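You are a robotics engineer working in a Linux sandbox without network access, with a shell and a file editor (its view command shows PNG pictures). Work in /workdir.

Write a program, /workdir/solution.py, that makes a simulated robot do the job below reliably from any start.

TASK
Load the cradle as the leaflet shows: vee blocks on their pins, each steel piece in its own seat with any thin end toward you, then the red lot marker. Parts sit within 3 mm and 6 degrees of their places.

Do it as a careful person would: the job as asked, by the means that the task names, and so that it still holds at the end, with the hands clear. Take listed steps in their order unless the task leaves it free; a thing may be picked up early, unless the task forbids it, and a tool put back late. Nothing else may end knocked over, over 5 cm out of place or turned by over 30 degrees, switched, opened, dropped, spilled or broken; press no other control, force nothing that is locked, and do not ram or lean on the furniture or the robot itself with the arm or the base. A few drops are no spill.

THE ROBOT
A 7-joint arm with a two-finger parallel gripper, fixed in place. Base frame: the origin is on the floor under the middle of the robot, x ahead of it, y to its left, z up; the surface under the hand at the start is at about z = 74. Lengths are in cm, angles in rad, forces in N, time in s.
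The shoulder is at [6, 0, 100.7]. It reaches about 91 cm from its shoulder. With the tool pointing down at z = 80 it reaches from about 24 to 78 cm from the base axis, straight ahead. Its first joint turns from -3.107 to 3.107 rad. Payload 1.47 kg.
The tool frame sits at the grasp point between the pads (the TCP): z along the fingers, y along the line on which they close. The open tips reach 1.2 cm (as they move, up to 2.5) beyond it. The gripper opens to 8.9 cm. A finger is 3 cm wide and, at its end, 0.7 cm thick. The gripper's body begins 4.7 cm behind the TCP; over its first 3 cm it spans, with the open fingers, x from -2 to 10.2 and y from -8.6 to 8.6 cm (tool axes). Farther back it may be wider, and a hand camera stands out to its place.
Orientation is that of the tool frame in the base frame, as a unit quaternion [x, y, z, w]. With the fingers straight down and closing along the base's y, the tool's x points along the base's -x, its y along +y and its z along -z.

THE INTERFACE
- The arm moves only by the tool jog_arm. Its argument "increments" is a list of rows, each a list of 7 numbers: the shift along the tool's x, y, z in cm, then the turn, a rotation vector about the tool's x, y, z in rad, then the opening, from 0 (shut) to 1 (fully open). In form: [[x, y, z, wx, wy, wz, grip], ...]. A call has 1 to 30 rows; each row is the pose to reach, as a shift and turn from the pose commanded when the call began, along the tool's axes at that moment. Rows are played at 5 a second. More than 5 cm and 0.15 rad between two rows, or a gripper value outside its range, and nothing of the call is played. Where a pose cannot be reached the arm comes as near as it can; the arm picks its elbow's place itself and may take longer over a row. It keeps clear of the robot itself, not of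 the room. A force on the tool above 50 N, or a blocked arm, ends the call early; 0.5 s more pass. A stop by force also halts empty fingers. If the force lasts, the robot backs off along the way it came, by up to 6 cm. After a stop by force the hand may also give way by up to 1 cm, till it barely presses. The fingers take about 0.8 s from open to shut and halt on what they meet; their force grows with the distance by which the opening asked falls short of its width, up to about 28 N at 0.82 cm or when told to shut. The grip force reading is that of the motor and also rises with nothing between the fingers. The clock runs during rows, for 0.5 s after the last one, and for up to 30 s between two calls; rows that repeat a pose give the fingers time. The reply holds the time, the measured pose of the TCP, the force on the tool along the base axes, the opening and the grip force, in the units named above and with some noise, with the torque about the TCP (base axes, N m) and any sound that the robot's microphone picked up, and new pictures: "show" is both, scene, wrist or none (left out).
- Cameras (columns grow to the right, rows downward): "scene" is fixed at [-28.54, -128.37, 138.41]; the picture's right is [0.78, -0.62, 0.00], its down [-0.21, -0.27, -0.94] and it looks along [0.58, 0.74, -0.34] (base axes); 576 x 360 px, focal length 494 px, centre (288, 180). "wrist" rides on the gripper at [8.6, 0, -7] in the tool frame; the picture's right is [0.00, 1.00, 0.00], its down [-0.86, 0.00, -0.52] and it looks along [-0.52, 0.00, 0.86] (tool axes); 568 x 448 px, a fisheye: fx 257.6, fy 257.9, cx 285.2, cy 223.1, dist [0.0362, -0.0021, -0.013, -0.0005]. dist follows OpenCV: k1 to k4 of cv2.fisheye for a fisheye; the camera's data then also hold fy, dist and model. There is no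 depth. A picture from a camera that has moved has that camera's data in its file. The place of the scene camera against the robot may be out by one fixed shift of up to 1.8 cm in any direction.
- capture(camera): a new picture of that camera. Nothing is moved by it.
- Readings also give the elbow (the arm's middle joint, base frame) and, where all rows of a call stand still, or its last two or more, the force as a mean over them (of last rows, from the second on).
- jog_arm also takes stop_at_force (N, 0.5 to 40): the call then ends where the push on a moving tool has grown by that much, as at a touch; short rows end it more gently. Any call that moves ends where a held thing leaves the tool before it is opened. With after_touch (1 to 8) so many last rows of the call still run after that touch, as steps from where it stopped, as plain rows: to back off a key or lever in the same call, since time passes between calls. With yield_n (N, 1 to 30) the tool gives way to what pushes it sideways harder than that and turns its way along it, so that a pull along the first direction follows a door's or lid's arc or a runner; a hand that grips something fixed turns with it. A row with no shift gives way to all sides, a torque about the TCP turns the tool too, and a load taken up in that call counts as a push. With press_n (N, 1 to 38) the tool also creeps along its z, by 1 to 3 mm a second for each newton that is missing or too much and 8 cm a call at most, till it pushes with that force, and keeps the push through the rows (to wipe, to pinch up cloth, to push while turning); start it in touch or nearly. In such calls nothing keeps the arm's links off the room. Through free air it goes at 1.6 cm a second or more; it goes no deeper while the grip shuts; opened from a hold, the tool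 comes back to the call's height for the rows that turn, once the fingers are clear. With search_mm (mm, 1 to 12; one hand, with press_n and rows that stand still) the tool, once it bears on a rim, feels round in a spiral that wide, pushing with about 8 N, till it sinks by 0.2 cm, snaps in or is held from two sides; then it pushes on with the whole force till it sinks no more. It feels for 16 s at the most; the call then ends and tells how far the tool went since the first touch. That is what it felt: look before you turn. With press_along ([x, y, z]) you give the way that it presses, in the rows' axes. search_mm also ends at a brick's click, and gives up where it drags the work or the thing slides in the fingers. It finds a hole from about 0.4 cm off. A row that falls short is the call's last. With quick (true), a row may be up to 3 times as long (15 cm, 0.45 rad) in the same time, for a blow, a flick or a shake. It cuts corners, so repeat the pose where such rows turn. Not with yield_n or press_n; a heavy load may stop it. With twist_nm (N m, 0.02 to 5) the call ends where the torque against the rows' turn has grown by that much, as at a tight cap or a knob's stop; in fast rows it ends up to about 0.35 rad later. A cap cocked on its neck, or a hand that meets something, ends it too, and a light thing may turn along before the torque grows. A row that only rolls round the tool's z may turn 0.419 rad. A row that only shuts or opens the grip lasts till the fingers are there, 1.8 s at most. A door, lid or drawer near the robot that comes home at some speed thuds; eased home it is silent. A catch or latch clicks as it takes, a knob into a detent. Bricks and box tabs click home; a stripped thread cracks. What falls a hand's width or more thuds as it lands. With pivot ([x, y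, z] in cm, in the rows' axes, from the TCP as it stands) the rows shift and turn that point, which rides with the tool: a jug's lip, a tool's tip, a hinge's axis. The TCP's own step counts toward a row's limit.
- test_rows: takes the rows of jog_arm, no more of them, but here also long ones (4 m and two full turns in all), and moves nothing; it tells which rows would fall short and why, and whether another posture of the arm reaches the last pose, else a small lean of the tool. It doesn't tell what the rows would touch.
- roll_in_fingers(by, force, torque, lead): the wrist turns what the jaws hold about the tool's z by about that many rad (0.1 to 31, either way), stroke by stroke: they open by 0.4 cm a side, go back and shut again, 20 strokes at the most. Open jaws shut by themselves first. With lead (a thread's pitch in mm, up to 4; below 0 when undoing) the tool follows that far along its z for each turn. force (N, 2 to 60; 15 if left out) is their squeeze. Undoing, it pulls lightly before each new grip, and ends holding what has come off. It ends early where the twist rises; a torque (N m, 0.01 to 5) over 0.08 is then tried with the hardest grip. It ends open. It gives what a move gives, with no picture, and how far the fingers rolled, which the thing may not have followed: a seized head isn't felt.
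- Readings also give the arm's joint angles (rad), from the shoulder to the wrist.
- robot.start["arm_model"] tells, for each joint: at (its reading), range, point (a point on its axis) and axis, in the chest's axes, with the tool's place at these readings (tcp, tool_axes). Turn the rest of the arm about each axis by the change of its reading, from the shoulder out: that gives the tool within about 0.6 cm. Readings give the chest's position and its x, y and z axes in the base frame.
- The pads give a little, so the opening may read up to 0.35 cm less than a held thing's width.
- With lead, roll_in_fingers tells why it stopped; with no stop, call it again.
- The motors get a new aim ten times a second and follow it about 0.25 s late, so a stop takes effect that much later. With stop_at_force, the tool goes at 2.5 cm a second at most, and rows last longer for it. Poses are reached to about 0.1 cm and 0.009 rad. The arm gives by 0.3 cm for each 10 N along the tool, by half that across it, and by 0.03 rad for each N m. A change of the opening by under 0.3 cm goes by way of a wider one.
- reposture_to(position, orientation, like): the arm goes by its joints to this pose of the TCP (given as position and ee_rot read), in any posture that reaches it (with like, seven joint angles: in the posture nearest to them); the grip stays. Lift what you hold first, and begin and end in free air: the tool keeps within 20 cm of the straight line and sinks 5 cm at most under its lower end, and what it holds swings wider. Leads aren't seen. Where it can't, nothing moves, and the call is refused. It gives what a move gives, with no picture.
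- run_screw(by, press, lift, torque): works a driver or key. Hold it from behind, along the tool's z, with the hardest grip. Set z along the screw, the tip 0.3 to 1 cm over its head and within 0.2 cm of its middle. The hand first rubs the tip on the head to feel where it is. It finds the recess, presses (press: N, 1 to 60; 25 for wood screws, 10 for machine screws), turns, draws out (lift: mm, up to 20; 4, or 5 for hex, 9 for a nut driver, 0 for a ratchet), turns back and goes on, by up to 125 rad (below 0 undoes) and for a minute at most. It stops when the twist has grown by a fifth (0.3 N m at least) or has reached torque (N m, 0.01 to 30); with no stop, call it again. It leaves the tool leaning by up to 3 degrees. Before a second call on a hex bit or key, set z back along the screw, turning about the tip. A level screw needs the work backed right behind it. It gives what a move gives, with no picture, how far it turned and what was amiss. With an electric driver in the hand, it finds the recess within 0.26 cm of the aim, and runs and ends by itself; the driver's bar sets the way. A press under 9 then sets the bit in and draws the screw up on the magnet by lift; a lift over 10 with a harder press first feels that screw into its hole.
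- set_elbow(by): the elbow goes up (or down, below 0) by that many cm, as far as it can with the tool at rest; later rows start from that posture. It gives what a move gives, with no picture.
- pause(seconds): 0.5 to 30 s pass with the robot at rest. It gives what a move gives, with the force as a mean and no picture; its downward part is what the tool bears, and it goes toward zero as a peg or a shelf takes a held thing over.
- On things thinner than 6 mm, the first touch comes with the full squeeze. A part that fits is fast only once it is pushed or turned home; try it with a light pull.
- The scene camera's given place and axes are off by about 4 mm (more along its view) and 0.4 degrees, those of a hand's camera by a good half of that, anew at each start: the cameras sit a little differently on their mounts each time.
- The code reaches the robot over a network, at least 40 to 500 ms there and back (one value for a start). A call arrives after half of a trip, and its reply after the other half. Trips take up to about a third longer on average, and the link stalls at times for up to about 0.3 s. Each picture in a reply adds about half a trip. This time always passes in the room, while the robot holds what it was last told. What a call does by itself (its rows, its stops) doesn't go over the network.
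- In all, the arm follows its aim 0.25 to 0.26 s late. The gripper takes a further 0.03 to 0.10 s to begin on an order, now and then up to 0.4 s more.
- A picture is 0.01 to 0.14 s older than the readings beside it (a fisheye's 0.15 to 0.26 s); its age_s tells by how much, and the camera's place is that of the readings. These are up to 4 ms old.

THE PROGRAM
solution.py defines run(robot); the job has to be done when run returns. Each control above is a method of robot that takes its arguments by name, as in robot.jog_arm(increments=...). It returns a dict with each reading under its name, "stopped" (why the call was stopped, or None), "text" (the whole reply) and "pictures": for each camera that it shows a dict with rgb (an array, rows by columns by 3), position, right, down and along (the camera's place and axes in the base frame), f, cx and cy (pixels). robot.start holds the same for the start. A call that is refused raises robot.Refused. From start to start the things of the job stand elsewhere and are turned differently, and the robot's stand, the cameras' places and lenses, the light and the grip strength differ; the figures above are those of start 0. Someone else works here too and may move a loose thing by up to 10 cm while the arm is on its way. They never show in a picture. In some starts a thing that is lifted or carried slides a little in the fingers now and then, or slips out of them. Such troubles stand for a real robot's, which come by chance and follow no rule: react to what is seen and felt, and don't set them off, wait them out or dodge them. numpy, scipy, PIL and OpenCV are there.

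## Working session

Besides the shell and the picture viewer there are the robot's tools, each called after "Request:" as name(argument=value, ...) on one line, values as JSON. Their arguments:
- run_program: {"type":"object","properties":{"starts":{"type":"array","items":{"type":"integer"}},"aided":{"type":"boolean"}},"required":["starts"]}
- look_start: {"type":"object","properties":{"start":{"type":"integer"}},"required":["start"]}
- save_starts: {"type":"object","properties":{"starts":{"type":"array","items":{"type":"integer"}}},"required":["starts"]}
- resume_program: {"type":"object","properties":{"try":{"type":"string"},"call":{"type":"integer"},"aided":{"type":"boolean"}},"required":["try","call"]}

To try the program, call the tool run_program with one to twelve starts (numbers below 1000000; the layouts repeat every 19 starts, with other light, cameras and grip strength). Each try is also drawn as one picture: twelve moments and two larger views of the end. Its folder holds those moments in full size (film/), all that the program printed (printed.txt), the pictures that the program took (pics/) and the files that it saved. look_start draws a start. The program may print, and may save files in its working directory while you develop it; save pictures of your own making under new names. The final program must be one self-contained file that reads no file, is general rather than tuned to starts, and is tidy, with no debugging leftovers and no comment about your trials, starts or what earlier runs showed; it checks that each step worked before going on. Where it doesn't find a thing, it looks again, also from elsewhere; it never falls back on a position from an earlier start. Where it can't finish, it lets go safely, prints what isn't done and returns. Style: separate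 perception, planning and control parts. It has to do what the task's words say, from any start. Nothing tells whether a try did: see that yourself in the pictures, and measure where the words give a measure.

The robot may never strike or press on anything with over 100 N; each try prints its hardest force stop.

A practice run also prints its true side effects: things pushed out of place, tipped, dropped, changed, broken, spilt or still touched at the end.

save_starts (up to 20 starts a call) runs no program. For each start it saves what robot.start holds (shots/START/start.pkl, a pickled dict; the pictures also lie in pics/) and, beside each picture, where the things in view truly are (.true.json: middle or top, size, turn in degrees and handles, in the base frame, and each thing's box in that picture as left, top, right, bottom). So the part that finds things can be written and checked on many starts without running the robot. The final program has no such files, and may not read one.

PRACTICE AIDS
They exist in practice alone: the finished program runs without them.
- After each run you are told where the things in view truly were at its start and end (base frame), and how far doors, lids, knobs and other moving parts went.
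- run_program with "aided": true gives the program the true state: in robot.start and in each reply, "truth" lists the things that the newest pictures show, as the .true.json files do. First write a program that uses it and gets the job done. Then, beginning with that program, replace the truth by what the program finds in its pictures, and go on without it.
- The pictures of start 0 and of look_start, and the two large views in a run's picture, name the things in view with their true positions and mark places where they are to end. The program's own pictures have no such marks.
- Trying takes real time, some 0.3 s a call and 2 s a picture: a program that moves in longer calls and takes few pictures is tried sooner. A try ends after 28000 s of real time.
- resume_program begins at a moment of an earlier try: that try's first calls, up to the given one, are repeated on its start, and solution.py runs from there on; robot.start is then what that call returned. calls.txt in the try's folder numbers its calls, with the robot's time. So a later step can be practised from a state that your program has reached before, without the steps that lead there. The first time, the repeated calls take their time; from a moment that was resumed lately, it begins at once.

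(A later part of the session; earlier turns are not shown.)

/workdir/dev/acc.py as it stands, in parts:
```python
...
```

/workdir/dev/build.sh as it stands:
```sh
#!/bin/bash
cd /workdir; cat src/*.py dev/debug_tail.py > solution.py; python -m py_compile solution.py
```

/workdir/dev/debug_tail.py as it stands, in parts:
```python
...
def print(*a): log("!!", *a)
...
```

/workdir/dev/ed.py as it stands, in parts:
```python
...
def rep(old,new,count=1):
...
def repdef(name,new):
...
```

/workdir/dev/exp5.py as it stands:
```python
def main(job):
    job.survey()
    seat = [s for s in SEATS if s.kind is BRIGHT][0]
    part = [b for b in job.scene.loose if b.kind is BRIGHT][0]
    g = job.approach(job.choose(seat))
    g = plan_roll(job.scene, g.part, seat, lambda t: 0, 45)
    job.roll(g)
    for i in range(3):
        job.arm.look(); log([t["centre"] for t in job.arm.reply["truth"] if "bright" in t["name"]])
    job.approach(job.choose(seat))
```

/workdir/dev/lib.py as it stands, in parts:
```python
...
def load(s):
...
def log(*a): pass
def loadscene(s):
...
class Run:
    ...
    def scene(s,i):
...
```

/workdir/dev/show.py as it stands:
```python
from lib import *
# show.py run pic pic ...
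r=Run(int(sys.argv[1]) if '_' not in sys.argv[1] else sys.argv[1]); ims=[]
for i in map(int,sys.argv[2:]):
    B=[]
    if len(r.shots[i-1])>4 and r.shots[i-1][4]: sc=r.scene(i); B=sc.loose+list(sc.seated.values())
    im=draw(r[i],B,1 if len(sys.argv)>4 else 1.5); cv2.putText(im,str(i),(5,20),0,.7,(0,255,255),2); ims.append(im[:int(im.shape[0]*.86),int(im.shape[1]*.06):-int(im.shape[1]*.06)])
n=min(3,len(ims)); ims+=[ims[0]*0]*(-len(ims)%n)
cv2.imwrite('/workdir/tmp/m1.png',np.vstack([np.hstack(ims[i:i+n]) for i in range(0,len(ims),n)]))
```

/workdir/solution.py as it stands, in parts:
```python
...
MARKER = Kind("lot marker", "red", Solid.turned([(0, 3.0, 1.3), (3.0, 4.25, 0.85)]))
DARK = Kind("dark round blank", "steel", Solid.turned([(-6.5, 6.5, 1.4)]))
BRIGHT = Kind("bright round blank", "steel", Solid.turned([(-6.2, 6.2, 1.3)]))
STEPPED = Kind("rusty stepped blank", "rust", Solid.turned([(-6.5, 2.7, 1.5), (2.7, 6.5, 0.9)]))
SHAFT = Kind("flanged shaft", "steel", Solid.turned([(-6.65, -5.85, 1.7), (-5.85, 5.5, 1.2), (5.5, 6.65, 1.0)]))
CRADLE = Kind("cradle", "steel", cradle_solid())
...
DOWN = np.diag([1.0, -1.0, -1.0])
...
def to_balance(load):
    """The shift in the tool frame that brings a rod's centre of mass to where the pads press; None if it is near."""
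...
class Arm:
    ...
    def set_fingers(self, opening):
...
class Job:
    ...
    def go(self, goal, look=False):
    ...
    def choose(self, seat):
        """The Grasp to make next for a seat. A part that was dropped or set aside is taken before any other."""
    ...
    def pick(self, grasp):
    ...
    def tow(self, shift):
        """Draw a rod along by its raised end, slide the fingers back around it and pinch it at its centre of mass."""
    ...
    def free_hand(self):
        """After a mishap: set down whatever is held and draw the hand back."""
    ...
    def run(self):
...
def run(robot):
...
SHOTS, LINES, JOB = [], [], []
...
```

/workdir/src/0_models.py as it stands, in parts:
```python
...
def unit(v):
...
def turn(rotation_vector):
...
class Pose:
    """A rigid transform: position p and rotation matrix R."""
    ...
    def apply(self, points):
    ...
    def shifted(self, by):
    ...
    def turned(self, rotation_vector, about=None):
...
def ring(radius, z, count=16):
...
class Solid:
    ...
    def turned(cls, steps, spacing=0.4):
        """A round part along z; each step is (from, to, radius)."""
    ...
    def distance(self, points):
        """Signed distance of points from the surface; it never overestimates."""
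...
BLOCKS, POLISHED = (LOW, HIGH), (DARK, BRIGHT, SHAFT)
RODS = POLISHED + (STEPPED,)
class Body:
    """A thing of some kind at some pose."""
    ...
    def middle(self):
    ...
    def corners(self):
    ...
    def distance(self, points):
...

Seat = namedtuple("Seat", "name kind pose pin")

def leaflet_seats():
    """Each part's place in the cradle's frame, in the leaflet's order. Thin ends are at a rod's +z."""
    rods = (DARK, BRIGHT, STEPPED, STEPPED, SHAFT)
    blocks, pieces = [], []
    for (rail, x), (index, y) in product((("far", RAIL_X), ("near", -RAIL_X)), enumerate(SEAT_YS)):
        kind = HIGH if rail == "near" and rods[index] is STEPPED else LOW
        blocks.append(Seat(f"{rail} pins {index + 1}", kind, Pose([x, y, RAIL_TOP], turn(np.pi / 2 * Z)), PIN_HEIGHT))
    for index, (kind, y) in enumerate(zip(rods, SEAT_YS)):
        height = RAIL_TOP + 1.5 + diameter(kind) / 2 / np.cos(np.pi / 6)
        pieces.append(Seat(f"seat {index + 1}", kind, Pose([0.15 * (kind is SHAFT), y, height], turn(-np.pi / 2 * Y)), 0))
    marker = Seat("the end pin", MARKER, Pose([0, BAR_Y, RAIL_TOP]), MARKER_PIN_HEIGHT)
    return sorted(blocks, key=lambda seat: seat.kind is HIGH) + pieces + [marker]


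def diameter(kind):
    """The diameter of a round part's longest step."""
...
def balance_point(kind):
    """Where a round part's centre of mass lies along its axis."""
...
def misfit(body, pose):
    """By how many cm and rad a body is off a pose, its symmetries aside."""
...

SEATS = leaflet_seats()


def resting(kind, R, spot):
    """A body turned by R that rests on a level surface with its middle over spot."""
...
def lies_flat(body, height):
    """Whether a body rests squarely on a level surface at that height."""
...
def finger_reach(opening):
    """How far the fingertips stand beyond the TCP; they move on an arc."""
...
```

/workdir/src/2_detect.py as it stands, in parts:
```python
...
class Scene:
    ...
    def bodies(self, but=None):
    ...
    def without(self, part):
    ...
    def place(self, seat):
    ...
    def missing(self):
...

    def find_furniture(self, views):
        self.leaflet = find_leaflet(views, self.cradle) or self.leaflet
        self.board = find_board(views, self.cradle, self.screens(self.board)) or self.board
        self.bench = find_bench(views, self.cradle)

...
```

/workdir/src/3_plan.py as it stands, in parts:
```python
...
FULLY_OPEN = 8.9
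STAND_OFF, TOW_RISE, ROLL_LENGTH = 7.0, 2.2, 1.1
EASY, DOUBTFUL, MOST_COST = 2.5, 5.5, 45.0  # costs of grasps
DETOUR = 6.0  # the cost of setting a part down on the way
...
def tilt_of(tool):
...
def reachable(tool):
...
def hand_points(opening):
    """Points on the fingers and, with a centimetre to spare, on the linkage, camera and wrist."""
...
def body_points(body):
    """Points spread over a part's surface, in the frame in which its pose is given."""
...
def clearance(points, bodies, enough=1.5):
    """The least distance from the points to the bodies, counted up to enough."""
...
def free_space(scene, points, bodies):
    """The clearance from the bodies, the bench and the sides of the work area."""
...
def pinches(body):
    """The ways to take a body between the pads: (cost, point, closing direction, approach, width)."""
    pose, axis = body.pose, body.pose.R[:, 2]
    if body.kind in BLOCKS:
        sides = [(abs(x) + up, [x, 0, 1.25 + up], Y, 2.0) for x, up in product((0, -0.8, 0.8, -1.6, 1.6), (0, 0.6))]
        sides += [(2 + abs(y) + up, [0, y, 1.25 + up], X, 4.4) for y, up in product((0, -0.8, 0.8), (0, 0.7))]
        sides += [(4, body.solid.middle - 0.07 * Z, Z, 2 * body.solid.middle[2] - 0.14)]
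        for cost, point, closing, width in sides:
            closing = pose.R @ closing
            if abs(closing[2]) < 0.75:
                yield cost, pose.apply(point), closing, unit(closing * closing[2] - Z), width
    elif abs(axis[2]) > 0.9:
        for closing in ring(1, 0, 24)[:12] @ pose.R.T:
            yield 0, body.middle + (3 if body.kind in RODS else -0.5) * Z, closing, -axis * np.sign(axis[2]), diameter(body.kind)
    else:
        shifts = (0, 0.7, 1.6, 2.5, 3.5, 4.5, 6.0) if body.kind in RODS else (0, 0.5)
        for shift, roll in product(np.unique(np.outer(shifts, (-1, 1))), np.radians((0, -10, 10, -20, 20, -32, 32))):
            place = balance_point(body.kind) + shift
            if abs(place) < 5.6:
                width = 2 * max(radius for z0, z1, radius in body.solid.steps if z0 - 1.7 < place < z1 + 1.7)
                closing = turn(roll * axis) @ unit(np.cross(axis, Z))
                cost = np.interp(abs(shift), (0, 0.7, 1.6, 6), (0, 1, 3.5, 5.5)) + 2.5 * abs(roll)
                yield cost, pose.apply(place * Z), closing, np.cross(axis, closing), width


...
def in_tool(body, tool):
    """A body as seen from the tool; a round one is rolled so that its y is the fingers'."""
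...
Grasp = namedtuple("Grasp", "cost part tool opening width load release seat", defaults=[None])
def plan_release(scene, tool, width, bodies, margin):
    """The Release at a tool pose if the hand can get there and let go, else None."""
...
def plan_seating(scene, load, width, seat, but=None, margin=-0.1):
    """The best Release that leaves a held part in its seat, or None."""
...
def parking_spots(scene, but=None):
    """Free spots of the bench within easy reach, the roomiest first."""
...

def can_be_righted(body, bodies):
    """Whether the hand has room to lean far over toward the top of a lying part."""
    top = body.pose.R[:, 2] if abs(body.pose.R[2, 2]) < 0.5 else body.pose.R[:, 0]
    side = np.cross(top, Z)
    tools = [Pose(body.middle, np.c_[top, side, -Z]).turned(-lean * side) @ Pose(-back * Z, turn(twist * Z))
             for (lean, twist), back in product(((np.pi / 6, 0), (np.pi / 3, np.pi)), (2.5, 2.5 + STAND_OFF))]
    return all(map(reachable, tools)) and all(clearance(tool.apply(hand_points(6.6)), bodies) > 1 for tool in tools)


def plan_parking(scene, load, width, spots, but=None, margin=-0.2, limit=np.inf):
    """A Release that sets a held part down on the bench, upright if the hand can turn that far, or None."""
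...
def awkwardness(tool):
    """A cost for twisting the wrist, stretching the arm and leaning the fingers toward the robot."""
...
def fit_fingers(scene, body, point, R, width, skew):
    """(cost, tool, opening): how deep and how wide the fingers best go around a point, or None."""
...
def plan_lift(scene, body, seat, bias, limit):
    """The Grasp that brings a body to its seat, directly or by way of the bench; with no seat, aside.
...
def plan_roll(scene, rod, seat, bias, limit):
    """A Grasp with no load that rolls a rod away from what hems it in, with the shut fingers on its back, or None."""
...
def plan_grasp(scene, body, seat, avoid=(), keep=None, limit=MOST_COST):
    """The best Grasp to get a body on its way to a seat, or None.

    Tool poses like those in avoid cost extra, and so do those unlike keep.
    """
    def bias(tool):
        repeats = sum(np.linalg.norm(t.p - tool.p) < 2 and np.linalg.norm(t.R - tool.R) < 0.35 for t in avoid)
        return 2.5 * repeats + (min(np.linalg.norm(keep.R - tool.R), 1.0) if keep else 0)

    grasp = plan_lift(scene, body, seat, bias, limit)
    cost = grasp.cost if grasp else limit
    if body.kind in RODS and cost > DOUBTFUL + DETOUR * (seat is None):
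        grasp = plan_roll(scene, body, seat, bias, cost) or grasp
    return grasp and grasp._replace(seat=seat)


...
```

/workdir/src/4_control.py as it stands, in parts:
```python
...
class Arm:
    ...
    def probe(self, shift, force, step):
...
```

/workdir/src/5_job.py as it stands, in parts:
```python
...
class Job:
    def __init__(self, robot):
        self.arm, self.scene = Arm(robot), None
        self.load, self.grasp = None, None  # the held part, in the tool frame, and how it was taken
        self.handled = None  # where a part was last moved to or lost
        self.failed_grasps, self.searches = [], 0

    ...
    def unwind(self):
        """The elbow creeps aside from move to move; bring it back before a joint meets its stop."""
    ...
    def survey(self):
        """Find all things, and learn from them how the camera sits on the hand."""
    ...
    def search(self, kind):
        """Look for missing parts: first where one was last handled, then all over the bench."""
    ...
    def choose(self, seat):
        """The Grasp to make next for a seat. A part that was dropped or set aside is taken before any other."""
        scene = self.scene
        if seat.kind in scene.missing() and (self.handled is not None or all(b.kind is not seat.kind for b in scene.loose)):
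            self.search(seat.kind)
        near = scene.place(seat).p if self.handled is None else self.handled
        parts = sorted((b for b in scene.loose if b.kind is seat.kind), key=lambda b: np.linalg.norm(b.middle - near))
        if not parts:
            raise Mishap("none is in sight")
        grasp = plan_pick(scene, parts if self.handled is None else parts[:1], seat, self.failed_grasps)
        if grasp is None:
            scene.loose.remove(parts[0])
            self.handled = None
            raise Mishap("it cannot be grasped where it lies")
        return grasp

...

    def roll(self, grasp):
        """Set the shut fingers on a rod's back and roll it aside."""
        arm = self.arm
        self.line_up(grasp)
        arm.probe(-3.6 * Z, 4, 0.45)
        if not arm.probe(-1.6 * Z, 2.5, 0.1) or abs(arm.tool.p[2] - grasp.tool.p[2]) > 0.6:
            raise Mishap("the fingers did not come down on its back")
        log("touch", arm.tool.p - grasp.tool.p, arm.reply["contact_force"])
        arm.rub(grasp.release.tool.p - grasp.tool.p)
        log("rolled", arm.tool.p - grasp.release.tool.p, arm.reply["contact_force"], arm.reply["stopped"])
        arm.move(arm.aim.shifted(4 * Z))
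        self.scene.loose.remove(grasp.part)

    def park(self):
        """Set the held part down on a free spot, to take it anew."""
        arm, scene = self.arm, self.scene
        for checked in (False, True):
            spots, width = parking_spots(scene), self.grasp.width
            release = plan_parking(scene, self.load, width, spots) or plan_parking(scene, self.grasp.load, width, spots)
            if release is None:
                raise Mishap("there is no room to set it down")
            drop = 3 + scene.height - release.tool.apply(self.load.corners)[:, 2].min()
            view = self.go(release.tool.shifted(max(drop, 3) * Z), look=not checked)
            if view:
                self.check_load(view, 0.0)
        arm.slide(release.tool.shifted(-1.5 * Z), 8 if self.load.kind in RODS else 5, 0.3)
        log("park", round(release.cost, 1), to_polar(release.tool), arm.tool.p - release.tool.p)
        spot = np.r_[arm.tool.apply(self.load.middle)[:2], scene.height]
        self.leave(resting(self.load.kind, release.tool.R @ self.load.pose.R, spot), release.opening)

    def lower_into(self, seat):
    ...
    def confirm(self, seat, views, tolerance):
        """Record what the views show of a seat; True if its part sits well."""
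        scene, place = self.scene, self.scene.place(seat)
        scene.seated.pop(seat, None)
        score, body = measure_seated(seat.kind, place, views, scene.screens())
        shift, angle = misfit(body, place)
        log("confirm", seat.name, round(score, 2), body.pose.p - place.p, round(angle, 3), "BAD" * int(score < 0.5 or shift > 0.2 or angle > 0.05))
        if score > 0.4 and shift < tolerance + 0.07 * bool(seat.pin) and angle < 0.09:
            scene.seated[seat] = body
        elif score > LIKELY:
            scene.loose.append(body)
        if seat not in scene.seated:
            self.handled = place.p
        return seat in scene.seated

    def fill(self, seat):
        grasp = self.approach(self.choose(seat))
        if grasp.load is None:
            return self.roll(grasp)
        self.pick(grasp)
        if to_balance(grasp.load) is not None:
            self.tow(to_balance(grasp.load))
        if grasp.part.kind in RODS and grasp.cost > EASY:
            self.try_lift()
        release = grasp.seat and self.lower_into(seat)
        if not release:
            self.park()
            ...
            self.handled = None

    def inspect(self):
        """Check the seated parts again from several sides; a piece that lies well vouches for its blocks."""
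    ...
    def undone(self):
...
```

```bash
cd /workdir/dev && sed -n '50,80p' lib.py; cat t24.py; cat par.sh; python show.py 32 53 55 56 176 177 178
```

```text
    def __getitem__(s,i):
        pic,p,R,o,*_=s.shots[i-1]; return View({**pic,'rgb':cv2.imdecode(pic['rgb'],1)},s.cam,Pose(p,R),o)
    def scene(s,i):
        L,S=s.shots[i-1][4]; sc=Scene(s.bodies[0]); sc.bench=s.bench
        sc.leaflet=next((b for b in s.bodies if b.kind is LEAFLET),None); sc.board=next((b for b in s.bodies if b.kind is BOARD),None)
        sc.loose=[Body(ALLK[n],Pose(p,R)) for n,p,R in L]; sc.seated={SEATS[i]:Body(SEATS[i].kind,Pose(p,R)) for i,p,R in S}
        return sc
def plan_view(sc,c,tools=[],extra=[],half=22,size=480):
    im=np.full((size,size,3),230,np.uint8); k=size/2/half
    px=lambda P:np.int32(np.c_[size/2-(P[:,1]-c[1])*k,size/2-(P[:,0]-c[0])*k])
    col={'blue':(200,80,0),'yellow':(0,200,220),'red':(0,0,200),'rust':(30,70,140),'steel':(120,120,120),'wood':(110,170,210),'paper':(255,255,255)}
    for b in sc.bodies():
        for p in b.solid.pieces:
            h=cv2.convexHull(px(b.pose.apply(p))); cv2.fillPoly(im,[h],col[b.kind.colour]); cv2.polylines(im,[h],True,(0,0,0))
    for b in extra:
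        for p in b.solid.pieces: cv2.polylines(im,[cv2.convexHull(px(b.pose.apply(p)))],True,(0,160,0))
    for t,o in tools:
        for p in finger_boxes(o): cv2.polylines(im,[cv2.convexHull(px(t.apply(p)))],True,(255,0,255))
    for r in (75,80,85): cv2.polylines(im,[px(ring(r,0,200)+SHOULDER)],True,(0,0,255))
    return im
from lib import *
# fallen blocks / marker: can the planner right them?
rng=np.random.default_rng(0)
for s in map(int,sys.argv[1:]):
    if s%3: continue
    sc,V,th=loadscene(s)
    for seat in SEATS[:6]:
        sc.loose.remove(min((b for b in sc.loose if b.kind is LOW),key=lambda b:np.linalg.norm(b.middle-sc.cradle.pose.p))); sc.seated[seat]=Body(LOW,sc.place(seat))
    spot=parking_spots(sc)[0]; ring_=sc.cradle.pose.apply([0.2,0,0])
    for name,seat,R,p in [('side',SEATS[6],turn(np.pi/2*X),spot),('upside',SEATS[6],turn(np.pi*X),spot),('end',SEATS[6],turn(np.pi/2*Y),spot),('hside',SEATS[8],turn(np.pi/2*X),spot),('marker',SEATS[15],turn(np.pi/2*X),spot),('ring',SEATS[6],turn(np.pi/2*X),ring_),('ringup',SEATS[8],turn(np.pi*X),ring_)]:
        b=resting(seat.kind,turn(rng.uniform(0,6.3)*Z)@R,p); out=f'{s} {name} {sc.cradle.pose.R[:,0]@b.pose.R[:,0]:.1f}:'
        for k in range(5):
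            sc.loose.append(b); t0=time.time(); g=plan_grasp(sc,b,seat); sc.loose.remove(b)
            if not g: out+=f' NONE {time.time()-t0:.0f}s'; break
            out+=f' [c{g.cost:.1f} w{g.width:.1f} t{np.degrees(tilt_of(g.tool)):.0f} {time.time()-t0:.0f}s]'
            if plan_seating(sc,g.load,g.width,seat): out+=' seated'; break
            r=plan_parking(sc,g.load,g.width,parking_spots(sc)); b=Body(b.kind,r.tool@g.load.pose)
        print(out)
#!/bin/bash
cd /workdir/dev; export OMP_NUM_THREADS=1 OPENBLAS_NUM_THREADS=1
python $1 $(seq 0 2 18) > ../tmp/a.txt 2>&1 & python $1 $(seq 1 2 17) > ../tmp/b.txt 2>&1; wait; cat ../tmp/a.txt ../tmp/b.txt
```

View /workdir/tmp/m1.png

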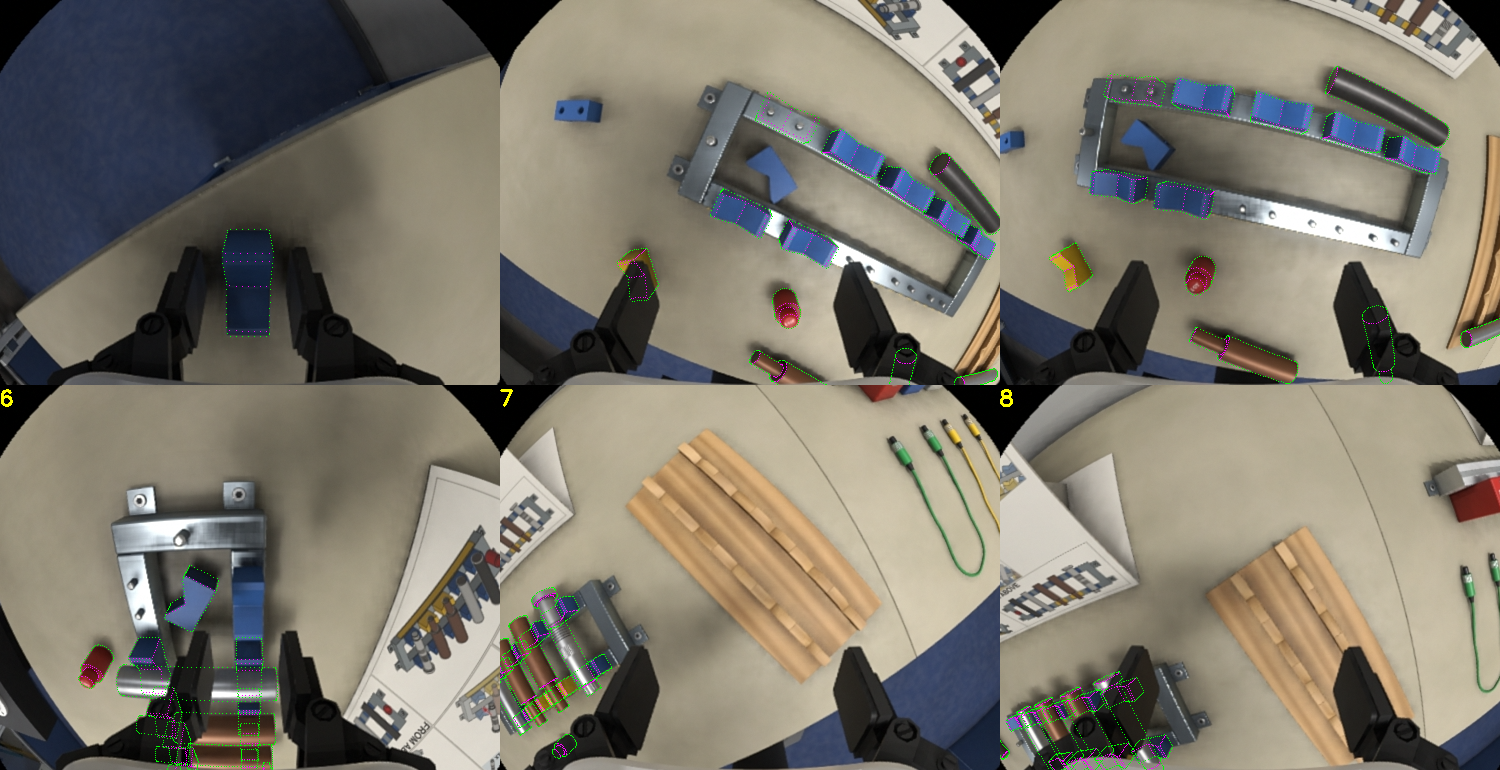

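```bash
cd /workdir/dev && cat > t40.py <<'E'
from lib import *
r=Run('024_start24'); sc=r.scene(51); b=min(sc.loose,key=lambda b:np.linalg.norm(b.middle-[62,-25,75]))
print(b.pose.p,b.pose.R, can_be_righted(b,sc.bodies(b)))
spots=parking_spots(sc,b); print(np.array(spots))
for pinch in pinches(b):
    if pinch[4]!=4.4 or pinch[0]!=2: continue
    _,point,closing,approach,width=pinch
    for side,pitch in product((1,-1),np.radians((-62,-56,-45,-30,30,45,56,62))):
        a=turn(pitch*closing)@approach; R=np.c_[np.cross(side*closing,a),side*closing,a]; rough=Pose(point-2.6*R[:,2],R)
        f=reachable(rough) and fit_fingers(sc,b,point,R,width,0)
        rel=f and plan_parking(sc,in_tool(b,f[1]),width,spots,b,0.15)
        print(side,round(np.degrees(pitch)),reachable(rough),f and round(f[0],1),rel and rel.cost)
E
python t40.py
```

```text
[ 62.825 -23.921  74.96 ] [[ 0.865 -0.    -0.501]
 [-0.501 -0.    -0.865]
 [ 0.     1.    -0.   ]] True
[[ 48.076  51.005  73.96 ]
 [ 62.075 -24.995  73.96 ]
 [ 30.076  33.005  73.96 ]
 [ 40.076  47.005  73.96 ]
 [ 32.076  41.005  73.96 ]
 [ 56.076  43.005  73.96 ]
 [ 72.075  -8.995  73.96 ]
 [ 58.075 -16.995  73.96 ]
 [ 56.076  33.005  73.96 ]
 [ 56.076  25.005  73.96 ]]
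1 -62 True None None
1 -56 True None None
1 -45 True None None
1 -30 True 13.8 None
1 30 True None None
1 45 True None None
1 56 True None None
1 62 True None None
-1 -62 True None None
-1 -56 True None None
-1 -45 True None None
-1 -30 True 0.4 12.82246724087863
-1 30 True None None
-1 45 True None None
-1 56 True None None
-1 62 True None None
```

```bash
cd /workdir/dev && python - <<'E'
from ed import *
repdef('can_be_righted','''
def can_be_righted(scene, body, bodies):
    """Whether the hand has room to lean far over toward the top of a lying part."""
    top = body.pose.R[:, 2] if abs(body.pose.R[2, 2]) < 0.5 else body.pose.R[:, 0]
    side = np.cross(top, Z)
    tools = [Pose(body.middle + 1.5 * Z, np.c_[top, side, -Z]).turned(-lean * side) @ Pose(-back * Z, turn(twist * Z))
             for (lean, twist), back in product(((np.pi / 6, 0), (np.pi / 3, np.pi)), (2.5, 2.5 + STAND_OFF))]
    return all(map(reachable, tools)) and all(free_space(scene, tool.apply(hand_points(6.6)), bodies) > 1 for tool in tools)
''')
rep("can_be_righted(body, bodies)","can_be_righted(scene, body, bodies)")
rep('''                yield cost, pose.apply(point), closing, unit(closing * closing[2] - Z), width
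''','''                yield cost, pose.apply(point), closing, unit(closing * closing[2] - Z), width
        for closing in ring(1, 0, 24)[:12] if lies_flat(body, body.corners[:, 2].min()) else ():  # over its edges, in a tight spot
            offsets = pose.apply(body.solid.edges[:, :3]) - body.middle
            yield 10, body.middle, closing, -Z, np.ptp(offsets[np.abs(offsets @ np.cross(closing, Z)) < 1.5] @ closing)
''')
E
cat > t41.py <<'E'
from lib import *
# fallen blocks / marker in and around the ring
for s in map(int,sys.argv[1:]):
    rng=np.random.default_rng(s)
    for trial in range(3):
        sc,V,th=loadscene(s); n=rng.integers(0,10)
        for seat in SEATS[:n+1]:
            sc.loose.remove(min((b for b in sc.loose if b.kind is seat.kind),key=lambda b:np.linalg.norm(b.middle-sc.cradle.pose.p)))
            if seat is not SEATS[n]: sc.seated[seat]=Body(seat.kind,sc.place(seat))
        name,R=[('up',np.eye(3)),('side',turn(np.pi/2*X)),('side',turn(np.pi/2*X)),('down',turn(np.pi*X)),('end',turn(np.pi/2*Y))][rng.integers(5)]
        while True:
            loc=[rng.uniform(-3,3),rng.uniform(-15,15),0] if trial<2 else [rng.uniform(-9,9),rng.uniform(-22,22),0]; yaw=rng.uniform(0,6.3)
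            b=resting(seat.kind,sc.cradle.pose.R@turn(yaw*Z)@R,sc.cradle.pose.apply(loc))
            if clearance(np.vstack([body_points(b),b.corners]),sc.bodies())>0: break
        out=f'{s} n{n} {name} {np.round(loc[:2],1)} {np.degrees(yaw)%180:.0f}:'
        for k in range(6):
            sc.loose.append(b); t0=time.time(); g=plan_grasp(sc,b,seat); sc.loose.remove(b)
            if not g: out+=f' NONE {time.time()-t0:.0f}s'; break
            out+=f' [c{g.cost:.0f} w{g.width:.1f} t{np.degrees(tilt_of(g.tool)):.0f} {time.time()-t0:.0f}s]'
            if plan_seating(sc,g.load,g.width,seat): break
            r=plan_parking(sc,g.load,g.width,parking_spots(sc)); b=Body(b.kind,r.tool@g.load.pose)
        else: out+=' LOOP'
        print(out,flush=True)
E
timeout 570 ./par.sh t41.py || cat ../tmp/a.txt ../tmp/b.txt
```

```text
0 n8 down [1.1 4.5] 69: [c28 w2.0 t45 42s] [c5 w2.0 t36 5s]
0 n7 side [-0.7 11.7] 82: [c23 w4.4 t0 9s] [c9 w4.4 t62 1s]
0 n7 down [-7.5 14.6] 104: [c27 w2.0 t62 27s] [c4 w2.0 t62 3s]
2 n8 side [0.6 6.9] 68: [c28 w5.3 t0 5s] [c10 w4.4 t36 1s]
2 n8 up [-0.5  4. ] 169: [c0 w2.0 t0 0s]
2 n8 down [0.3 4.1] 131: [c31 w2.0 t0 28s] [c22 w2.0 t62 8s] [c5 w2.0 t36 5s]
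4 n7 end [ 0.1 14.3] 29: [c15 w2.0 t30 33s]
4 n4 down [-0.7  9.1] 63: [c33 w2.0 t22 21s] [c22 w2.0 t62 12s] [c6 w2.0 t30 7s]
4 n6 end [-1.3 12.7] 175: [c8 w2.0 t30 12s]
6 n4 side [-0.4  3.8] 44: [c27 w2.5 t12 6s] [c13 w4.4 t62 1s]
6 n7 up [-0.   7.8] 15: [c0 w2.0 t0 0s]
6 n0 up [ 8.5 -9.9] 143: [c5 w2.0 t22 2s]
8 n7 side [0.4 6.1] 87: [c20 w4.4 t0 7s] [c7 w4.4 t56 1s]
8 n7 down [-0.8 -2.9] 176: [c28 w2.0 t0 16s] [c22 w2.0 t56 5s] [c4 w2.0 t62 3s]
8 n6 up [  0.6 -12.5] 54: [c7 w2.0 t36 23s]
10 n7 end [  0.1 -10.9] 69: [c7 w2.0 t56 25s]
10 n4 end [-0.4 13.7] 118: [c19 w2.0 t30 35s] [c0 w2.0 t0 0s]
10 n0 side [  7.8 -15.6] 89: [c21 w4.4 t0 4s] [c7 w4.4 t56 1s]
12 n6 side [-0.2 12.8] 93: NONE 7s
12 n5 up [-1.1 -9.9] 102: [c4 w4.4 t0 13s]
12 n6 end [0.6 2.6] 147: [c20 w2.0 t0 29s] [c5 w2.0 t56 8s]
14 n1 end [-0.8  6.1] 130: [c9 w2.0 t30 14s]
14 n3 down [0.3 7.9] 79: [c31 w4.4 t0 20s] [c22 w2.0 t56 10s] [c4 w2.0 t56 5s]
14 n7 side [  0.1 -11.9] 55: NONE 7s
16 n5 side [ -0.4 -12.2] 126: NONE 7s
16 n0 down [  1.2 -10.3] 70: [c30 w2.0 t30 14s] [c5 w2.0 t56 4s]
16 n2 end [8.7 7.2] 59: [c8 w2.0 t30 21s]
18 n8 side [-0.6  6.1] 73: [c22 w4.4 t0 5s] [c13 w4.4 t62 1s]
18 n3 side [-0.9 -4.6] 87: [c21 w4.4 t0 5s] [c13 w4.4 t62 1s]
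18 n8 end [ 7.9 19. ] 80: [c10 w2.0 t30 18s]
1 n4 side [-0.5  1.5] 10: [c23 w2.5 t0 7s] [c13 w4.4 t62 2s] [c0 w2.0 t0 0s]
1 n8 down [ 0.2 -5.1] 105: [c31 w4.4 t0 40s] [c22 w2.0 t62 7s] [c5 w2.0 t36 5s]
1 n1 side [8.3 9.9] 15: [c23 w2.5 t0 4s] [c13 w4.4 t62 2s] [c0 w2.0 t0 0s]
3 n8 up [0.5 7.1] 165: [c1 w2.0 t0 0s]
3 n7 side [0.9 5.9] 106: [c28 w4.9 t0 8s] [c8 w4.4 t62 1s]
3 n9 up [ 8.5 -8.9] 113: [c3 w2.0 t0 4s]
5 n6 end [ 0.9 -8. ] 157: [c11 w2.0 t56 20s]
5 n2 end [-0.   5.3] 22: [c10 w2.0 t30 9s]
5 n9 side [  3.7 -21.9] 2: [c20 w4.4 t0 5s] [c14 w4.4 t56 1s]
7 n9 down [-1.2 -6.6] 92: [c30 w4.4 t30 45s] [c13 w4.4 t62 1s]
7 n9 side [0.  1.6] 179: [c22 w3.1 t0 7s] [c13 w4.4 t62 1s]
7 n8 down [-8.4  0.7] 168: [c28 w2.0 t0 23s] [c22 w2.0 t62 7s] [c5 w2.0 t36 5s]
9 n4 end [-1.3  3.1] 101: [c16 w2.0 t56 34s]
9 n6 down [ 1.2 -6. ] 87: [c31 w4.4 t0 24s] [c22 w2.0 t56 6s] [c4 w2.0 t56 4s]
9 n9 side [-6.7 20.4] 48: [c20 w4.4 t0 4s] [c14 w4.4 t56 2s]
11 n1 up [-0.  3.] 10: [c0 w2.0 t0 0s]
11 n4 up [0.1 4.9] 99: [c4 w2.0 t12 12s]
11 n8 up [-0.6 -9.8] 30: [c2 w2.0 t0 3s]
13 n8 end [-0.4  9.5] 148: [c19 w2.0 t0 34s] [c5 w2.0 t36 4s]
13 n8 side [0.2 7.1] 178: [c22 w3.1 t0 6s] [c13 w4.4 t62 1s]
13 n6 up [8.3 7. ] 165: [c1 w2.0 t0 0s]
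15 n9 down [  0.4 -10.6] 79: [c27 w2.0 t56 46s] [c5 w2.0 t62 4s]
15 n4 side [-0.8  2.6] 90: [c16 w4.4 t30 6s] [c0 w2.0 t0 0s]
15 n0 end [ 7.4 -6.4] 82: [c9 w2.0 t30 17s]
17 n7 end [0.7 7.1] 6: [c18 w2.0 t0 29s] [c5 w2.0 t56 4s]
17 n5 side [  0.6 -12.5] 0: [c23 w2.5 t0 6s] [c8 w4.4 t56 1s]
17 n6 end [-8.3  3. ] 40: [c6 w2.0 t36 17s]
```

```bash
cd /workdir/dev && python - <<'E'
from ed import *
repdef('plan_roll','''
def plan_shove(scene, body, seat, bias, limit):
    """A Grasp with no load, or None: the shut fingers press on a part's back and roll or drag it to where it has room."""
    rest, best = scene.without(body), None
    touching = min(clearance(body_points(body), rest.bodies()), 0.0) - 0.12
    if body.kind in BLOCKS:
        across, length, travel = scene.cradle.pose.R[:, 1], 3.0, 3.0
        backs = [np.r_[body.middle[:2], body.corners[:, 2].max()]]
    else:
        across, length, travel = unit(np.cross(body.pose.R[:, 2], Z) + 1e-6 * X), 1.1, 2.2
        backs = body.pose.apply(np.outer(balance_point(body.kind) + np.array([0, -2, 2]), Z)) + diameter(body.kind) / 2 * Z
    for way in (across, -across):
        moved = Body(body.kind, body.pose.shifted(length * way))
        lift = clearance(body_points(moved), rest.bodies()) > touching and plan_lift(rest, moved, seat, bias, limit - 3)
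        for (index, back), side in product(enumerate(backs), (1, -1)) if lift else ():
            tool = Pose(back + finger_reach(0) * Z + 0.2 * way, np.c_[side * way, np.cross(side * way, Z), -Z])
            release = plan_release(scene, tool.shifted(travel * way), 0, rest.bodies(), 0.05)
            cost = lift.cost + 1 + 0.4 * bool(index) + awkwardness(tool) + bias(tool)
            if release and cost < limit and plan_release(scene, tool, 0, rest.bodies(), 0.05):
                best, limit = Grasp(cost, body, tool, 0.3, 0, None, release), cost
    return best
''')
rep('''    if body.kind in RODS and cost > DOUBTFUL + DETOUR * (seat is None):
        grasp = plan_roll(''','''    if cost > (DOUBTFUL + DETOUR * (seat is None) if body.kind in RODS else MOST_COST - 10):
        grasp = plan_shove(''')
rep("STAND_OFF, TOW_RISE, ROLL_LENGTH = 7.0, 2.2, 1.1","STAND_OFF, TOW_RISE = 7.0, 2.2")
rep('''    def roll(self, grasp):
        """Set the shut fingers on a rod's back and roll it aside."""''','''    def shove(self, grasp):
        """Set the shut fingers on a part's back and roll or drag it aside."""''')
rep("abs(arm.tool.p[2] - grasp.tool.p[2]) > 0.6:","abs(arm.tool.p[2] - grasp.tool.p[2]) > 0.8:")
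rep("arm.probe(-1.6 * Z, 2.5, 0.1)","arm.probe(-1.8 * Z, 2.5, 0.1)")
rep("return self.roll(grasp)","return self.shove(grasp)")
rep('''        self.scene.loose.remove(grasp.part)

''','''        self.scene.loose.remove(grasp.part)
        self.handled = arm.tool.p

''')
rep('''        if seat.kind in scene.missing() and (self.handled is not None or all(b.kind is not seat.kind for b in scene.loose)):
            self.search(seat.kind)
''','')
repdef('    step','''
    def take_stock(self):
        """After trouble near the cradle, check what it holds; then look for the next part if it is not known."""
        scene = self.scene
        if self.handled is not None and scene.cradle.distance(np.r_[self.handled[:2], scene.height][None])[0] < 10:
            self.inspect()
        for kind in [seat.kind for seat in self.undone()[:1]]:
            if kind in scene.missing() and (self.handled is not None or all(b.kind is not kind for b in scene.loose)):
                self.search(kind)
        scene.adopt_pinned()

    def step(self):
        """Do the next thing that is due; True once all is seen to be in place."""
        self.unwind()
        if self.scene is None:
            self.survey()
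        self.take_stock()
        for seat in self.undone()[:1]:
            self.fill(seat)
            if all(other.stage > seat.stage for other in self.undone()):
                self.inspect()
        return not self.undone()
''')
rep('''Seat = namedtuple("Seat", "name kind pose pin")''','''Seat = namedtuple("Seat", "stage name kind pose pin")''')
rep('''Seat(f"{rail} pins''','''Seat(1, f"{rail} pins''')
rep('''Seat(f"seat {index''','''Seat(2, f"seat {index''')
rep('''Seat("the end pin"''','''Seat(3, "the end pin"''')
rep('''    def find_furniture(self, views):
''','''    def adopt_pinned(self):
        """Count parts that are found to sit on free pins of their kind as seated."""
        for seat, part in product(SEATS, list(self.loose)):
            if seat.pin and part.kind is seat.kind and seat not in self.seated and sits_well(part, self.place(seat), 0.26):
                self.loose.remove(part)
                self.seated[seat] = part

    def find_furniture(self, views):
''')
rep('''SEATS = leaflet_seats()
''','''def sits_well(body, place, tolerance):
    shift, angle = misfit(body, place)
    return shift < tolerance and angle < 0.09


SEATS = leaflet_seats()
''')
rep('''        shift, angle = misfit(body, place)
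        log("confirm", ''','''        shift, angle = misfit(body, place); log("confirm", ''')
rep("shift < tolerance + 0.07 * bool(seat.pin) and angle < 0.09:","sits_well(body, place, tolerance + 0.07 * bool(seat.pin)):")
rep('''            spots, width = parking_spots(scene), self.grasp.width
''','''            spots, width = parking_spots(scene), self.grasp.width
            spots.sort(key=lambda spot: sum(np.linalg.norm(spot - used) < 8 for used in self.used_spots) // 2)
''')
rep('''        spot = np.r_[arm.tool.apply(self.load.middle)[:2], scene.height]
''','''        spot = np.r_[arm.tool.apply(self.load.middle)[:2], scene.height]
        self.used_spots.append(spot)
''')
rep("self.failed_grasps, self.searches = [], 0","self.failed_grasps, self.used_spots, self.searches = [], [], 0")
rep('''0.19):
            self.handled = None''','''0.19):
            self.handled, self.used_spots = None, []''')
E
sed -i 's/plan_roll/plan_shove/; s/job.roll/job.shove/' exp5.py; ./build.sh; ./mis.sh 25 27 34 35 | cut -c1-130 | head -80; python acc.py 024
```

```text
#### /workdir/runs/024_start25
[41] == low for near pins 2 252.0
[42] measure low 0.9 [ 0.03 0.01 0 ]
[42] grasp low 0.1 [ 0.68 39.12 76.97 0 0 -1.3 ] 4.2 2.0 at [-17.8 45.7 1.3] up [0 0 1.] in [0 0 1.7]
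[43] measure low 0.87 [-0.05 0.01 0 ]
[43] shut 1.98 [0.2, -0.2, 0.4] [ 0.01 -0.17 -0.07]
[43] !! 20: the held thing left the tool
[51] == low for near pins 5 308.7
[52] measure low 0.94 [ 0.08 -0.06 0 ]
[52] grasp low 5.2 [ 0.13 70.44 77.82 -0.36 -0.13 1.91] 6.6 4.4 at [22.2 29.3 1.3] up [ 0 0 1.] in [-0.02 0 2.76]
[53] measure low 0.93 [-0.06 0.04 0 ]
[53] shut 4.39 [0.1, 0.0, -0.4] [ 0.04 -0.03 -0.01]
[53] !! 23: the held thing left the tool
[99] == flanged shaft for seat 5 608.4
[102] measure flanged shaft 0.5 [-0.01 0.15 0.48]
[102] !! it is no longer where it was seen
[114] == lot marker for the end pin 705.7
[115] measure lot marker 0.9 [0.03 0.04 0 ]
[115] grasp lot marker 0.0 [-0.17 32.97 77.32 0 0 0.69] 4.8 2.6 at [-15.6 15.5 2.1] up [0 0 1.] in [0 0 1.22]
[116] measure lot marker 0.77 [-0.08 -0.05 0 ]
[116] shut 2.62 [0.2, 0.0, 0.3] [-0.18 -0.04 0.06]
[116] !! 19: the held thing left the tool
#### /workdir/runs/024_start27
[41] == low for near pins 2 233.2
[42] measure low 0.9 [ 0.09 -0.08 0 ]
[42] grasp low 0.0 [ 0.46 64.14 76.96 0 0 0.71] 4.2 2.0 at [ 4.4 39.5 1.3] up [0 0 1.] in [0 0 1.7]
[43] measure low 0.9 [-0.05 0.07 0 ]
[43] shut 1.99 [0.0, 0.2, 0.4] [0.01 0.01 0.07]
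[43] !! 18: the held thing left the tool
[88] == rusty for seat 4 469.0
[91] measure rusty 0.82 [ 0.12 -0.06 -0.21]
[91] grasp rusty 15.4 [-0.73 84.01 77.85 -0.32 -0.62 -0.74] 4.2 3.0 at [ 10.2 -46. 2.1] up [0.99 0.01 0.1 ] in [-0.25 0 2.19]
[92] measure rusty 0.89 [-0.09 -0.06 0 ]
[92] shut 2.98 [-0.6, -0.4, 0.0] [ 0.02 -0.03 -0.06]
[92] tow [-0.47 1.75 2.53] 2.98 None
[92] laid [-0.46 1.54 0.66] 2.98 [-0.9, -0.6, -1.9]
[92] shut 3.03 [-3.1, -0.4, 0.0] [-0.06 -0.08 -0.16]
[93] held [0.53 0.89 0.89] [ 0.38 0.01 -0.02] -0.08
[94] held [0.9 0.9 0.9] [0 0 0 ] 0.0
[94] park 2.2 [ 0.39 59.64 76.95 0.8 -0.34 1.17] [ 0.25 0.18 -0.1 ]
[95] measure rusty 0.81 [ 0.23 -0.04 -0.01]
#### /workdir/runs/024_start34
[26] == low for far pins 4 143.3
[27] measure low 0.83 [ 0.05 -0.04 0 ]
[27] grasp low 0.7 [ 0.35 49.77 77.72 0 0 -1.33] 4.2 2.0 at [-1.3 23. 1.3] up [ 0 0 1.] in [0 0 2.45]
[28] measure low 0.92 [-0.03 0.04 0 ]
[28] shut 1.99 [-0.7, -1.2, 0.6] [-0.11 -0.06 -0.1 ]
[28] !! 9: the held thing left the tool
#### /workdir/runs/024_start35
[56] == high for near pins 4 350.5
[57] measure high 0.83 [ 0.12 -0.07 0 ]
[57] grasp high 9.3 [ 0.14 65.12 78.38 -0.26 -0.45 2.62] 3.5 2.0 at [24.4 29.2 1.6] up [0 0 1.] in [-1.28 0 3.93]
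[58] measure high 0.8 [-0.03 0.05 0 ]
[58] shut 2.0 [-0.1, 0.7, 0.8] [0.09 0.11 0.01]
[59] held [0.6 0.78 0.78] [-0.08 0.01 0.01] -0.03
[59] down [ 0.07 -0.07 0.18]
[60] home 0.23 [0 0.01 0 ]
[61] held [0.78 0.85 0.85] [-0.05 0 0.08] 0.01
[61] down [ 0.04 -0.13 0.25]
[62] home 0.04 [ 0 0 0 ]
[63] held [0.84 0.84 0.84] [ 0 0 0 ] -0.0
[63] down [ 0.06 -0.15 0.2 ]
[64] home 0.04 [ 0 0 0 ]
[65] held [0.8 0.8 0.8] [0 0 0 ] 0.0
[65] down [ 0.03 -0.13 0.21]
[66] home 0.04 [0 0 0 ]
[67] held [0.95 0.95 0.95] [0 0 0 ] 0.0
[67] park 0.8 [ 0.2 50.05 78.35 0.49 -0.1 -1.77] [-0.07 0.25 0 ]
[68] measure high 0.93 [ 0.04 -0.06 0 ]
[95] == rusty for seat 4 593.1
[97] measure rusty 0.93 [ 0.1 -0.12 -0.17]
[97] grasp rusty 17.7 [-0.91 83.35 77.02 0.48 -0.62 0.66] 7.2 3.0 at [ 12.6 -44.5 1.3] up [-1. 0 0 ] in [1.88 0 4.33]
[98] measure rusty 0.96 [-0.05 0.08 0.02]
[98] shut 3.01 [1.1, 0.2, 2.8] [ 0.32 0.01 -0.29]
[98] tow [-2.54 0.73 2.1 ] 3.01 None
[98] laid [-2.5 0.62 0.69] 3.01 [0.6, -1.2, -2.9]
[98] shut 3.03 [-0.2, 0.1, -0.3] [ 0.23 -0.04 -0.39]
[99] held [0.58 0.9 0.9 ] [ 0.03 -0.02 0.12] -0.06
[100] held [0.9 0.95 0.95] [-0.1 -0.01 0.21] 0.02
[100] park 2.1 [ 0.22 50.31 77.43 0.81 -0.19 1.34] [-0.05 -0.01 -0.24]
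 20 cr[ 0.01 -0.04 -0.02] felt0 | +0.14: -0.05 +0.09 | +0.14: +0.05 +0.11 | +0.14: +0.10 +0.15 | +0.04: +0.06 +0.05 | +0.09: +0.04 +0.11 
 21 cr[ 0.03  0.02 -0.03] felt2 | +0.14: -0.03 +0.11 | +0.14: +0.03 +0.11 | +0.04: -0.02 +0.04 | -0.06: -0.06 -0.04 | +0.09: +0.15 +0.14 
 22 cr[-0.02  0.   -0.03] felt0 | +0.04: +0.01 +0.05 | +0.04: -0.01 +0.05 | +0.04: +0.04 +0.06 | +0.14: +0.10 +0.13 | -0.01: -0.04 +0.01 
 24 cr[ 0.02  0.01 -0.04] felt1 
 25 cr[ 0.02  0.01 -0.03] felt1 | +0.24: +0.14 +0.20 | +0.04: +0.01 +0.02 | +0.04: -0.01 +0.00 | +0.14: +0.08 +0.10 | +0.09: +0.06 +0.12 
 27 cr[-0.    0.   -0.04] felt0 | +0.14: +0.08 +0.13 | +0.04: -0.07 +0.03 | -0.06: -0.04 -0.02 | +0.04: +0.04 +0.11 | +0.09: +0.03 +0.11 
 29 cr[ 0.04  0.03 -0.02] felt1 | +0.14: +0.09 +0.12 | +0.14: +0.04 +0.06 | +0.14: +0.11 +0.12 | +0.04: -0.06 -0.01 | +0.09: +0.03 +0.07 
 30 cr[ 0.01  0.01 -0.03] felt1 | +0.14: +0.13 +0.13 | +0.04: -0.04 +0.08 | +0.14: +0.04 +0.09 | +0.04: -0.04 +0.05 | +0.19: +0.09 +0.16 
 32 cr[ 0.02  0.02 -0.02] felt5 | +0.04: +0.04 +0.05 | +0.04: +0.01 -0.02 | +0.14: +0.11 +0.14 | -0.01: +0.02 +0.01 
 33 cr[-0.    0.03 -0.04] felt0 | +0.04: -0.00 -0.02 | +0.14: +0.03 +0.12 | +0.24: +0.12 +0.18 | +0.14: +0.07 +0.12 | -0.01: -0.03 +0.00 
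 34 cr[ 0.    0.01 -0.03] felt0 | +0.14: +0.11 +0.11 | +0.14: +0.10 +0.10 | +0.14: +0.10 +0.16 | +0.14: +0.15 +0.19 | -0.01: +0.06 +0.04 
 35 cr[ 0.    0.01 -0.03] felt0 | +0.04: -0.00 +0.02 | +0.14: +0.04 +0.13 | +0.04: +0.01 +0.03 | +0.14: +0.14 +0.18 | +0.19: +0.09 +0.17 
```

```bash
cd /workdir/dev && cat > t42.py <<'E'
from lib import *
import re
rows=[]
for d in sorted(sum([glob.glob(f'/workdir/runs/{a}_*') for a in sys.argv[1:]],[])):
    shots,e,t,B,_=pickle.load(open(d+'/shots.pkl','rb')); L=open(d+'/log.txt').read(); Rc=B[0][2]
    if abs(Rc[0,0])<.99: continue
    for k in range(5):
        m=re.findall(rf'\[(\d+)\] home \S+ \[ *(\S+)[^\n]*\n(?:[^\n]*off[^\n]*\n)?\[\d+\] confirm seat {k+1} \S+ \[ *(\S+)',L)
        ins=[float(x) for x in re.findall(rf'confirm seat {k+1} \S+ \[ *(\S+)',L)]
        if m and len(ins)>2:
            i,h,c=m[-1]; R=shots[int(i)-1][2]; rows.append((k,R[0,0],R[0,2],float(h),float(c),ins[-1]))
A=np.array(rows)
for k in range(5):
    for side in (1,-1):
        a=A[(A[:,0]==k)&(A[:,1]*side>0)]
        if len(a): print(k,side,len(a),'home',a[:,3].mean().round(3),'ins-home',(a[:,5]-a[:,3]).mean().round(3),(a[:,5]-a[:,3]).std().round(3),'ins-conf',(a[:,5]-a[:,4]).mean().round(3),(a[:,5]-a[:,4]).std().round(3))
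E
python t42.py 018 020 021 024; grep -n "home\|confirm seat" ../runs/024_start34/log.txt | tail -22 | head -13; cat t29.py | head -20
```

```text
0 1 31 home 0.013 ins-home 0.079 0.048 ins-conf 0.025 0.038
1 1 31 home 0.003 ins-home 0.055 0.039 ins-conf 0.053 0.033
2 1 29 home -0.014 ins-home 0.066 0.049 ins-conf 0.036 0.028
2 -1 2 home 0.03 ins-home 0.02 0.03 ins-conf 0.06 0.0
3 1 23 home -0.008 ins-home 0.093 0.052 ins-conf 0.05 0.036
3 -1 8 home 0.024 ins-home -0.032 0.074 ins-conf 0.011 0.031
4 1 29 home 0.017 ins-home 0.051 0.035 ins-conf 0.031 0.029
4 -1 2 home -0.045 ins-home -0.025 0.035 ins-conf 0.025 0.045
118:[80] home 0.64 [0.07 0.02 0.  ]
119:[81] confirm seat 2 0.76 [ 0.1   0.01 -0.  ] 0.002 
127:[87] home 0.65 [-0.02 -0.01  0.  ]
128:[88] confirm seat 3 0.85 [ 0.1 -0.   0. ] 0.001 
137:[94] home 0.6 [-0.18 -0.04  0.  ]
138:[95] home 0.74 [ 0.23 -0.01  0.  ]
139:[96] home 0.74 [ 0.02 -0.01  0.  ]
140:[97] confirm seat 4 0.87 [0.15 0.02 0.  ] 0.002 
148:[103] home 0.64 [ 0.12 -0.    0.  ]
149:[104] home 0.58 [ 0.03 -0.01  0.  ]
150:[105] confirm seat 5 0.74 [ 0.06 -0.    0.  ] 0.0 
151:[109] confirm seat 5 0.68 [ 0.06 -0.02  0.01] 0.002 
152:[109] confirm seat 4 0.78 [ 0.19 -0.01  0.02] 0.002 
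from lib import *
ims=[]
for n,I in [a.split(':') for a in sys.argv[1:]]:
    r=Run(n)
    for i in map(int,I.split(',')):
        v=r[i]; L=r.shots[i-1][6]
        im=draw(v,[Body(KINDS[L[0]],v.tool@Pose(L[1],L[2]))] if L else [],1)[100:380,144:424].copy(); cv2.putText(im,f'{n[9:]}:{i}',(5,20),0,.7,(0,255,255),2); ims.append(im)
        if L:
            t=min((t for t in r.shots[i-1][5] if t['name']==L[0]),key=lambda t:np.linalg.norm(t['centre']-v.tool.p),default=None)
            if t: print(n,i,'true-prior',(v.tool.local(t['centre'])-Body(KINDS[L[0]],Pose(L[1],L[2])).middle).round(2))
ims+=[ims[0]*0]*(-len(ims)%4)
cv2.imwrite('../tmp/m1.png',np.vstack([np.hstack(ims[i:i+4]) for i in range(0,len(ims),4)]))
```

```bash
cd /workdir/dev && python - <<'E'
from ed import *
rep("[(-6.5, 6.5, 1.4)]","[(-6.42, 6.42, 1.4)]")
rep("[(-6.2, 6.2, 1.3)]","[(-6.14, 6.14, 1.3)]")
rep("[(-6.5, 2.7, 1.5), (2.7, 6.5, 0.9)]","[(-6.42, 2.7, 1.5), (2.7, 6.46, 0.9)]")
rep("[(-6.65, -5.85, 1.7), (-5.85, 5.5, 1.2), (5.5, 6.65, 1.0)]","[(-6.6, -5.85, 1.7), (-5.85, 5.5, 1.2), (5.5, 6.62, 1.0)]")
E
cat > exp6.py <<'E'
def run_until(job, n):
    while len(job.undone()) > 16 - n:
        try: job.step()
        except Mishap as m: print(m); job.free_hand()
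def drop_at(job, seat, local, yaw, tilt):
    """take the part of a seat and let it fall"""
    for _ in range(4):
        try:
            job.take_stock()
            g = job.approach(job.choose(seat))
            if g.load is None: job.shove(g); continue
            job.pick(g)
            if to_balance(g.load) is not None: job.tow(to_balance(g.load))
            c = job.scene.cradle.pose
            job.go(Pose(c.apply(local), c.R @ turn(yaw * Z) @ turn(tilt * X) @ DOWN))
            job.arm.set_fingers(7); job.load, job.handled = None, job.arm.tool.p
            log("!! dropped on purpose", seat.name, np.array(local)); return
        except Mishap as m: print(m); job.free_hand()
def main(job):
    job.survey()
    rng = np.random.default_rng(int(abs(job.arm.camera.mount.p[0]) * 1e5))
    n = rng.integers(2, 9); log("== prelude 0"); run_until(job, n)
    drop_at(job, SEATS[n], [rng.uniform(-1, 1), rng.choice([-12.5, 12.5, rng.uniform(-12, 12)]), 13], rng.uniform(-1.5, 1.5), rng.uniform(-.5, .5))
    n = rng.integers(10, 15); run_until(job, n)
    drop_at(job, SEATS[n], [rng.uniform(-10, 2), rng.uniform(-36, -5), 14], rng.uniform(-.5, .5), 0)
    if rng.random() < .5:
        run_until(job, 15); drop_at(job, SEATS[15], [rng.uniform(-8, 3), rng.uniform(12, 24), 15], rng.uniform(-1.5, 1.5), 0.3)
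    job.run()
_step = Job.step
COUNT = Counter()
def _step2(self):
    k = self.undone()[0].name if self.undone() else "final"; COUNT[k] += 1
    if "] == " not in LINES[-1]: log("== x for", k, self.arm.reply["time"])
    if COUNT[k] > 14: raise SystemExit
    return _step(self)
Job.step = _step2
_main = main
def main(job):
    try: _main(job)
    except SystemExit: print("GAVE UP")
E
./build.sh; cat exp6.py >> ../solution.py
```

```text
(no output)
```

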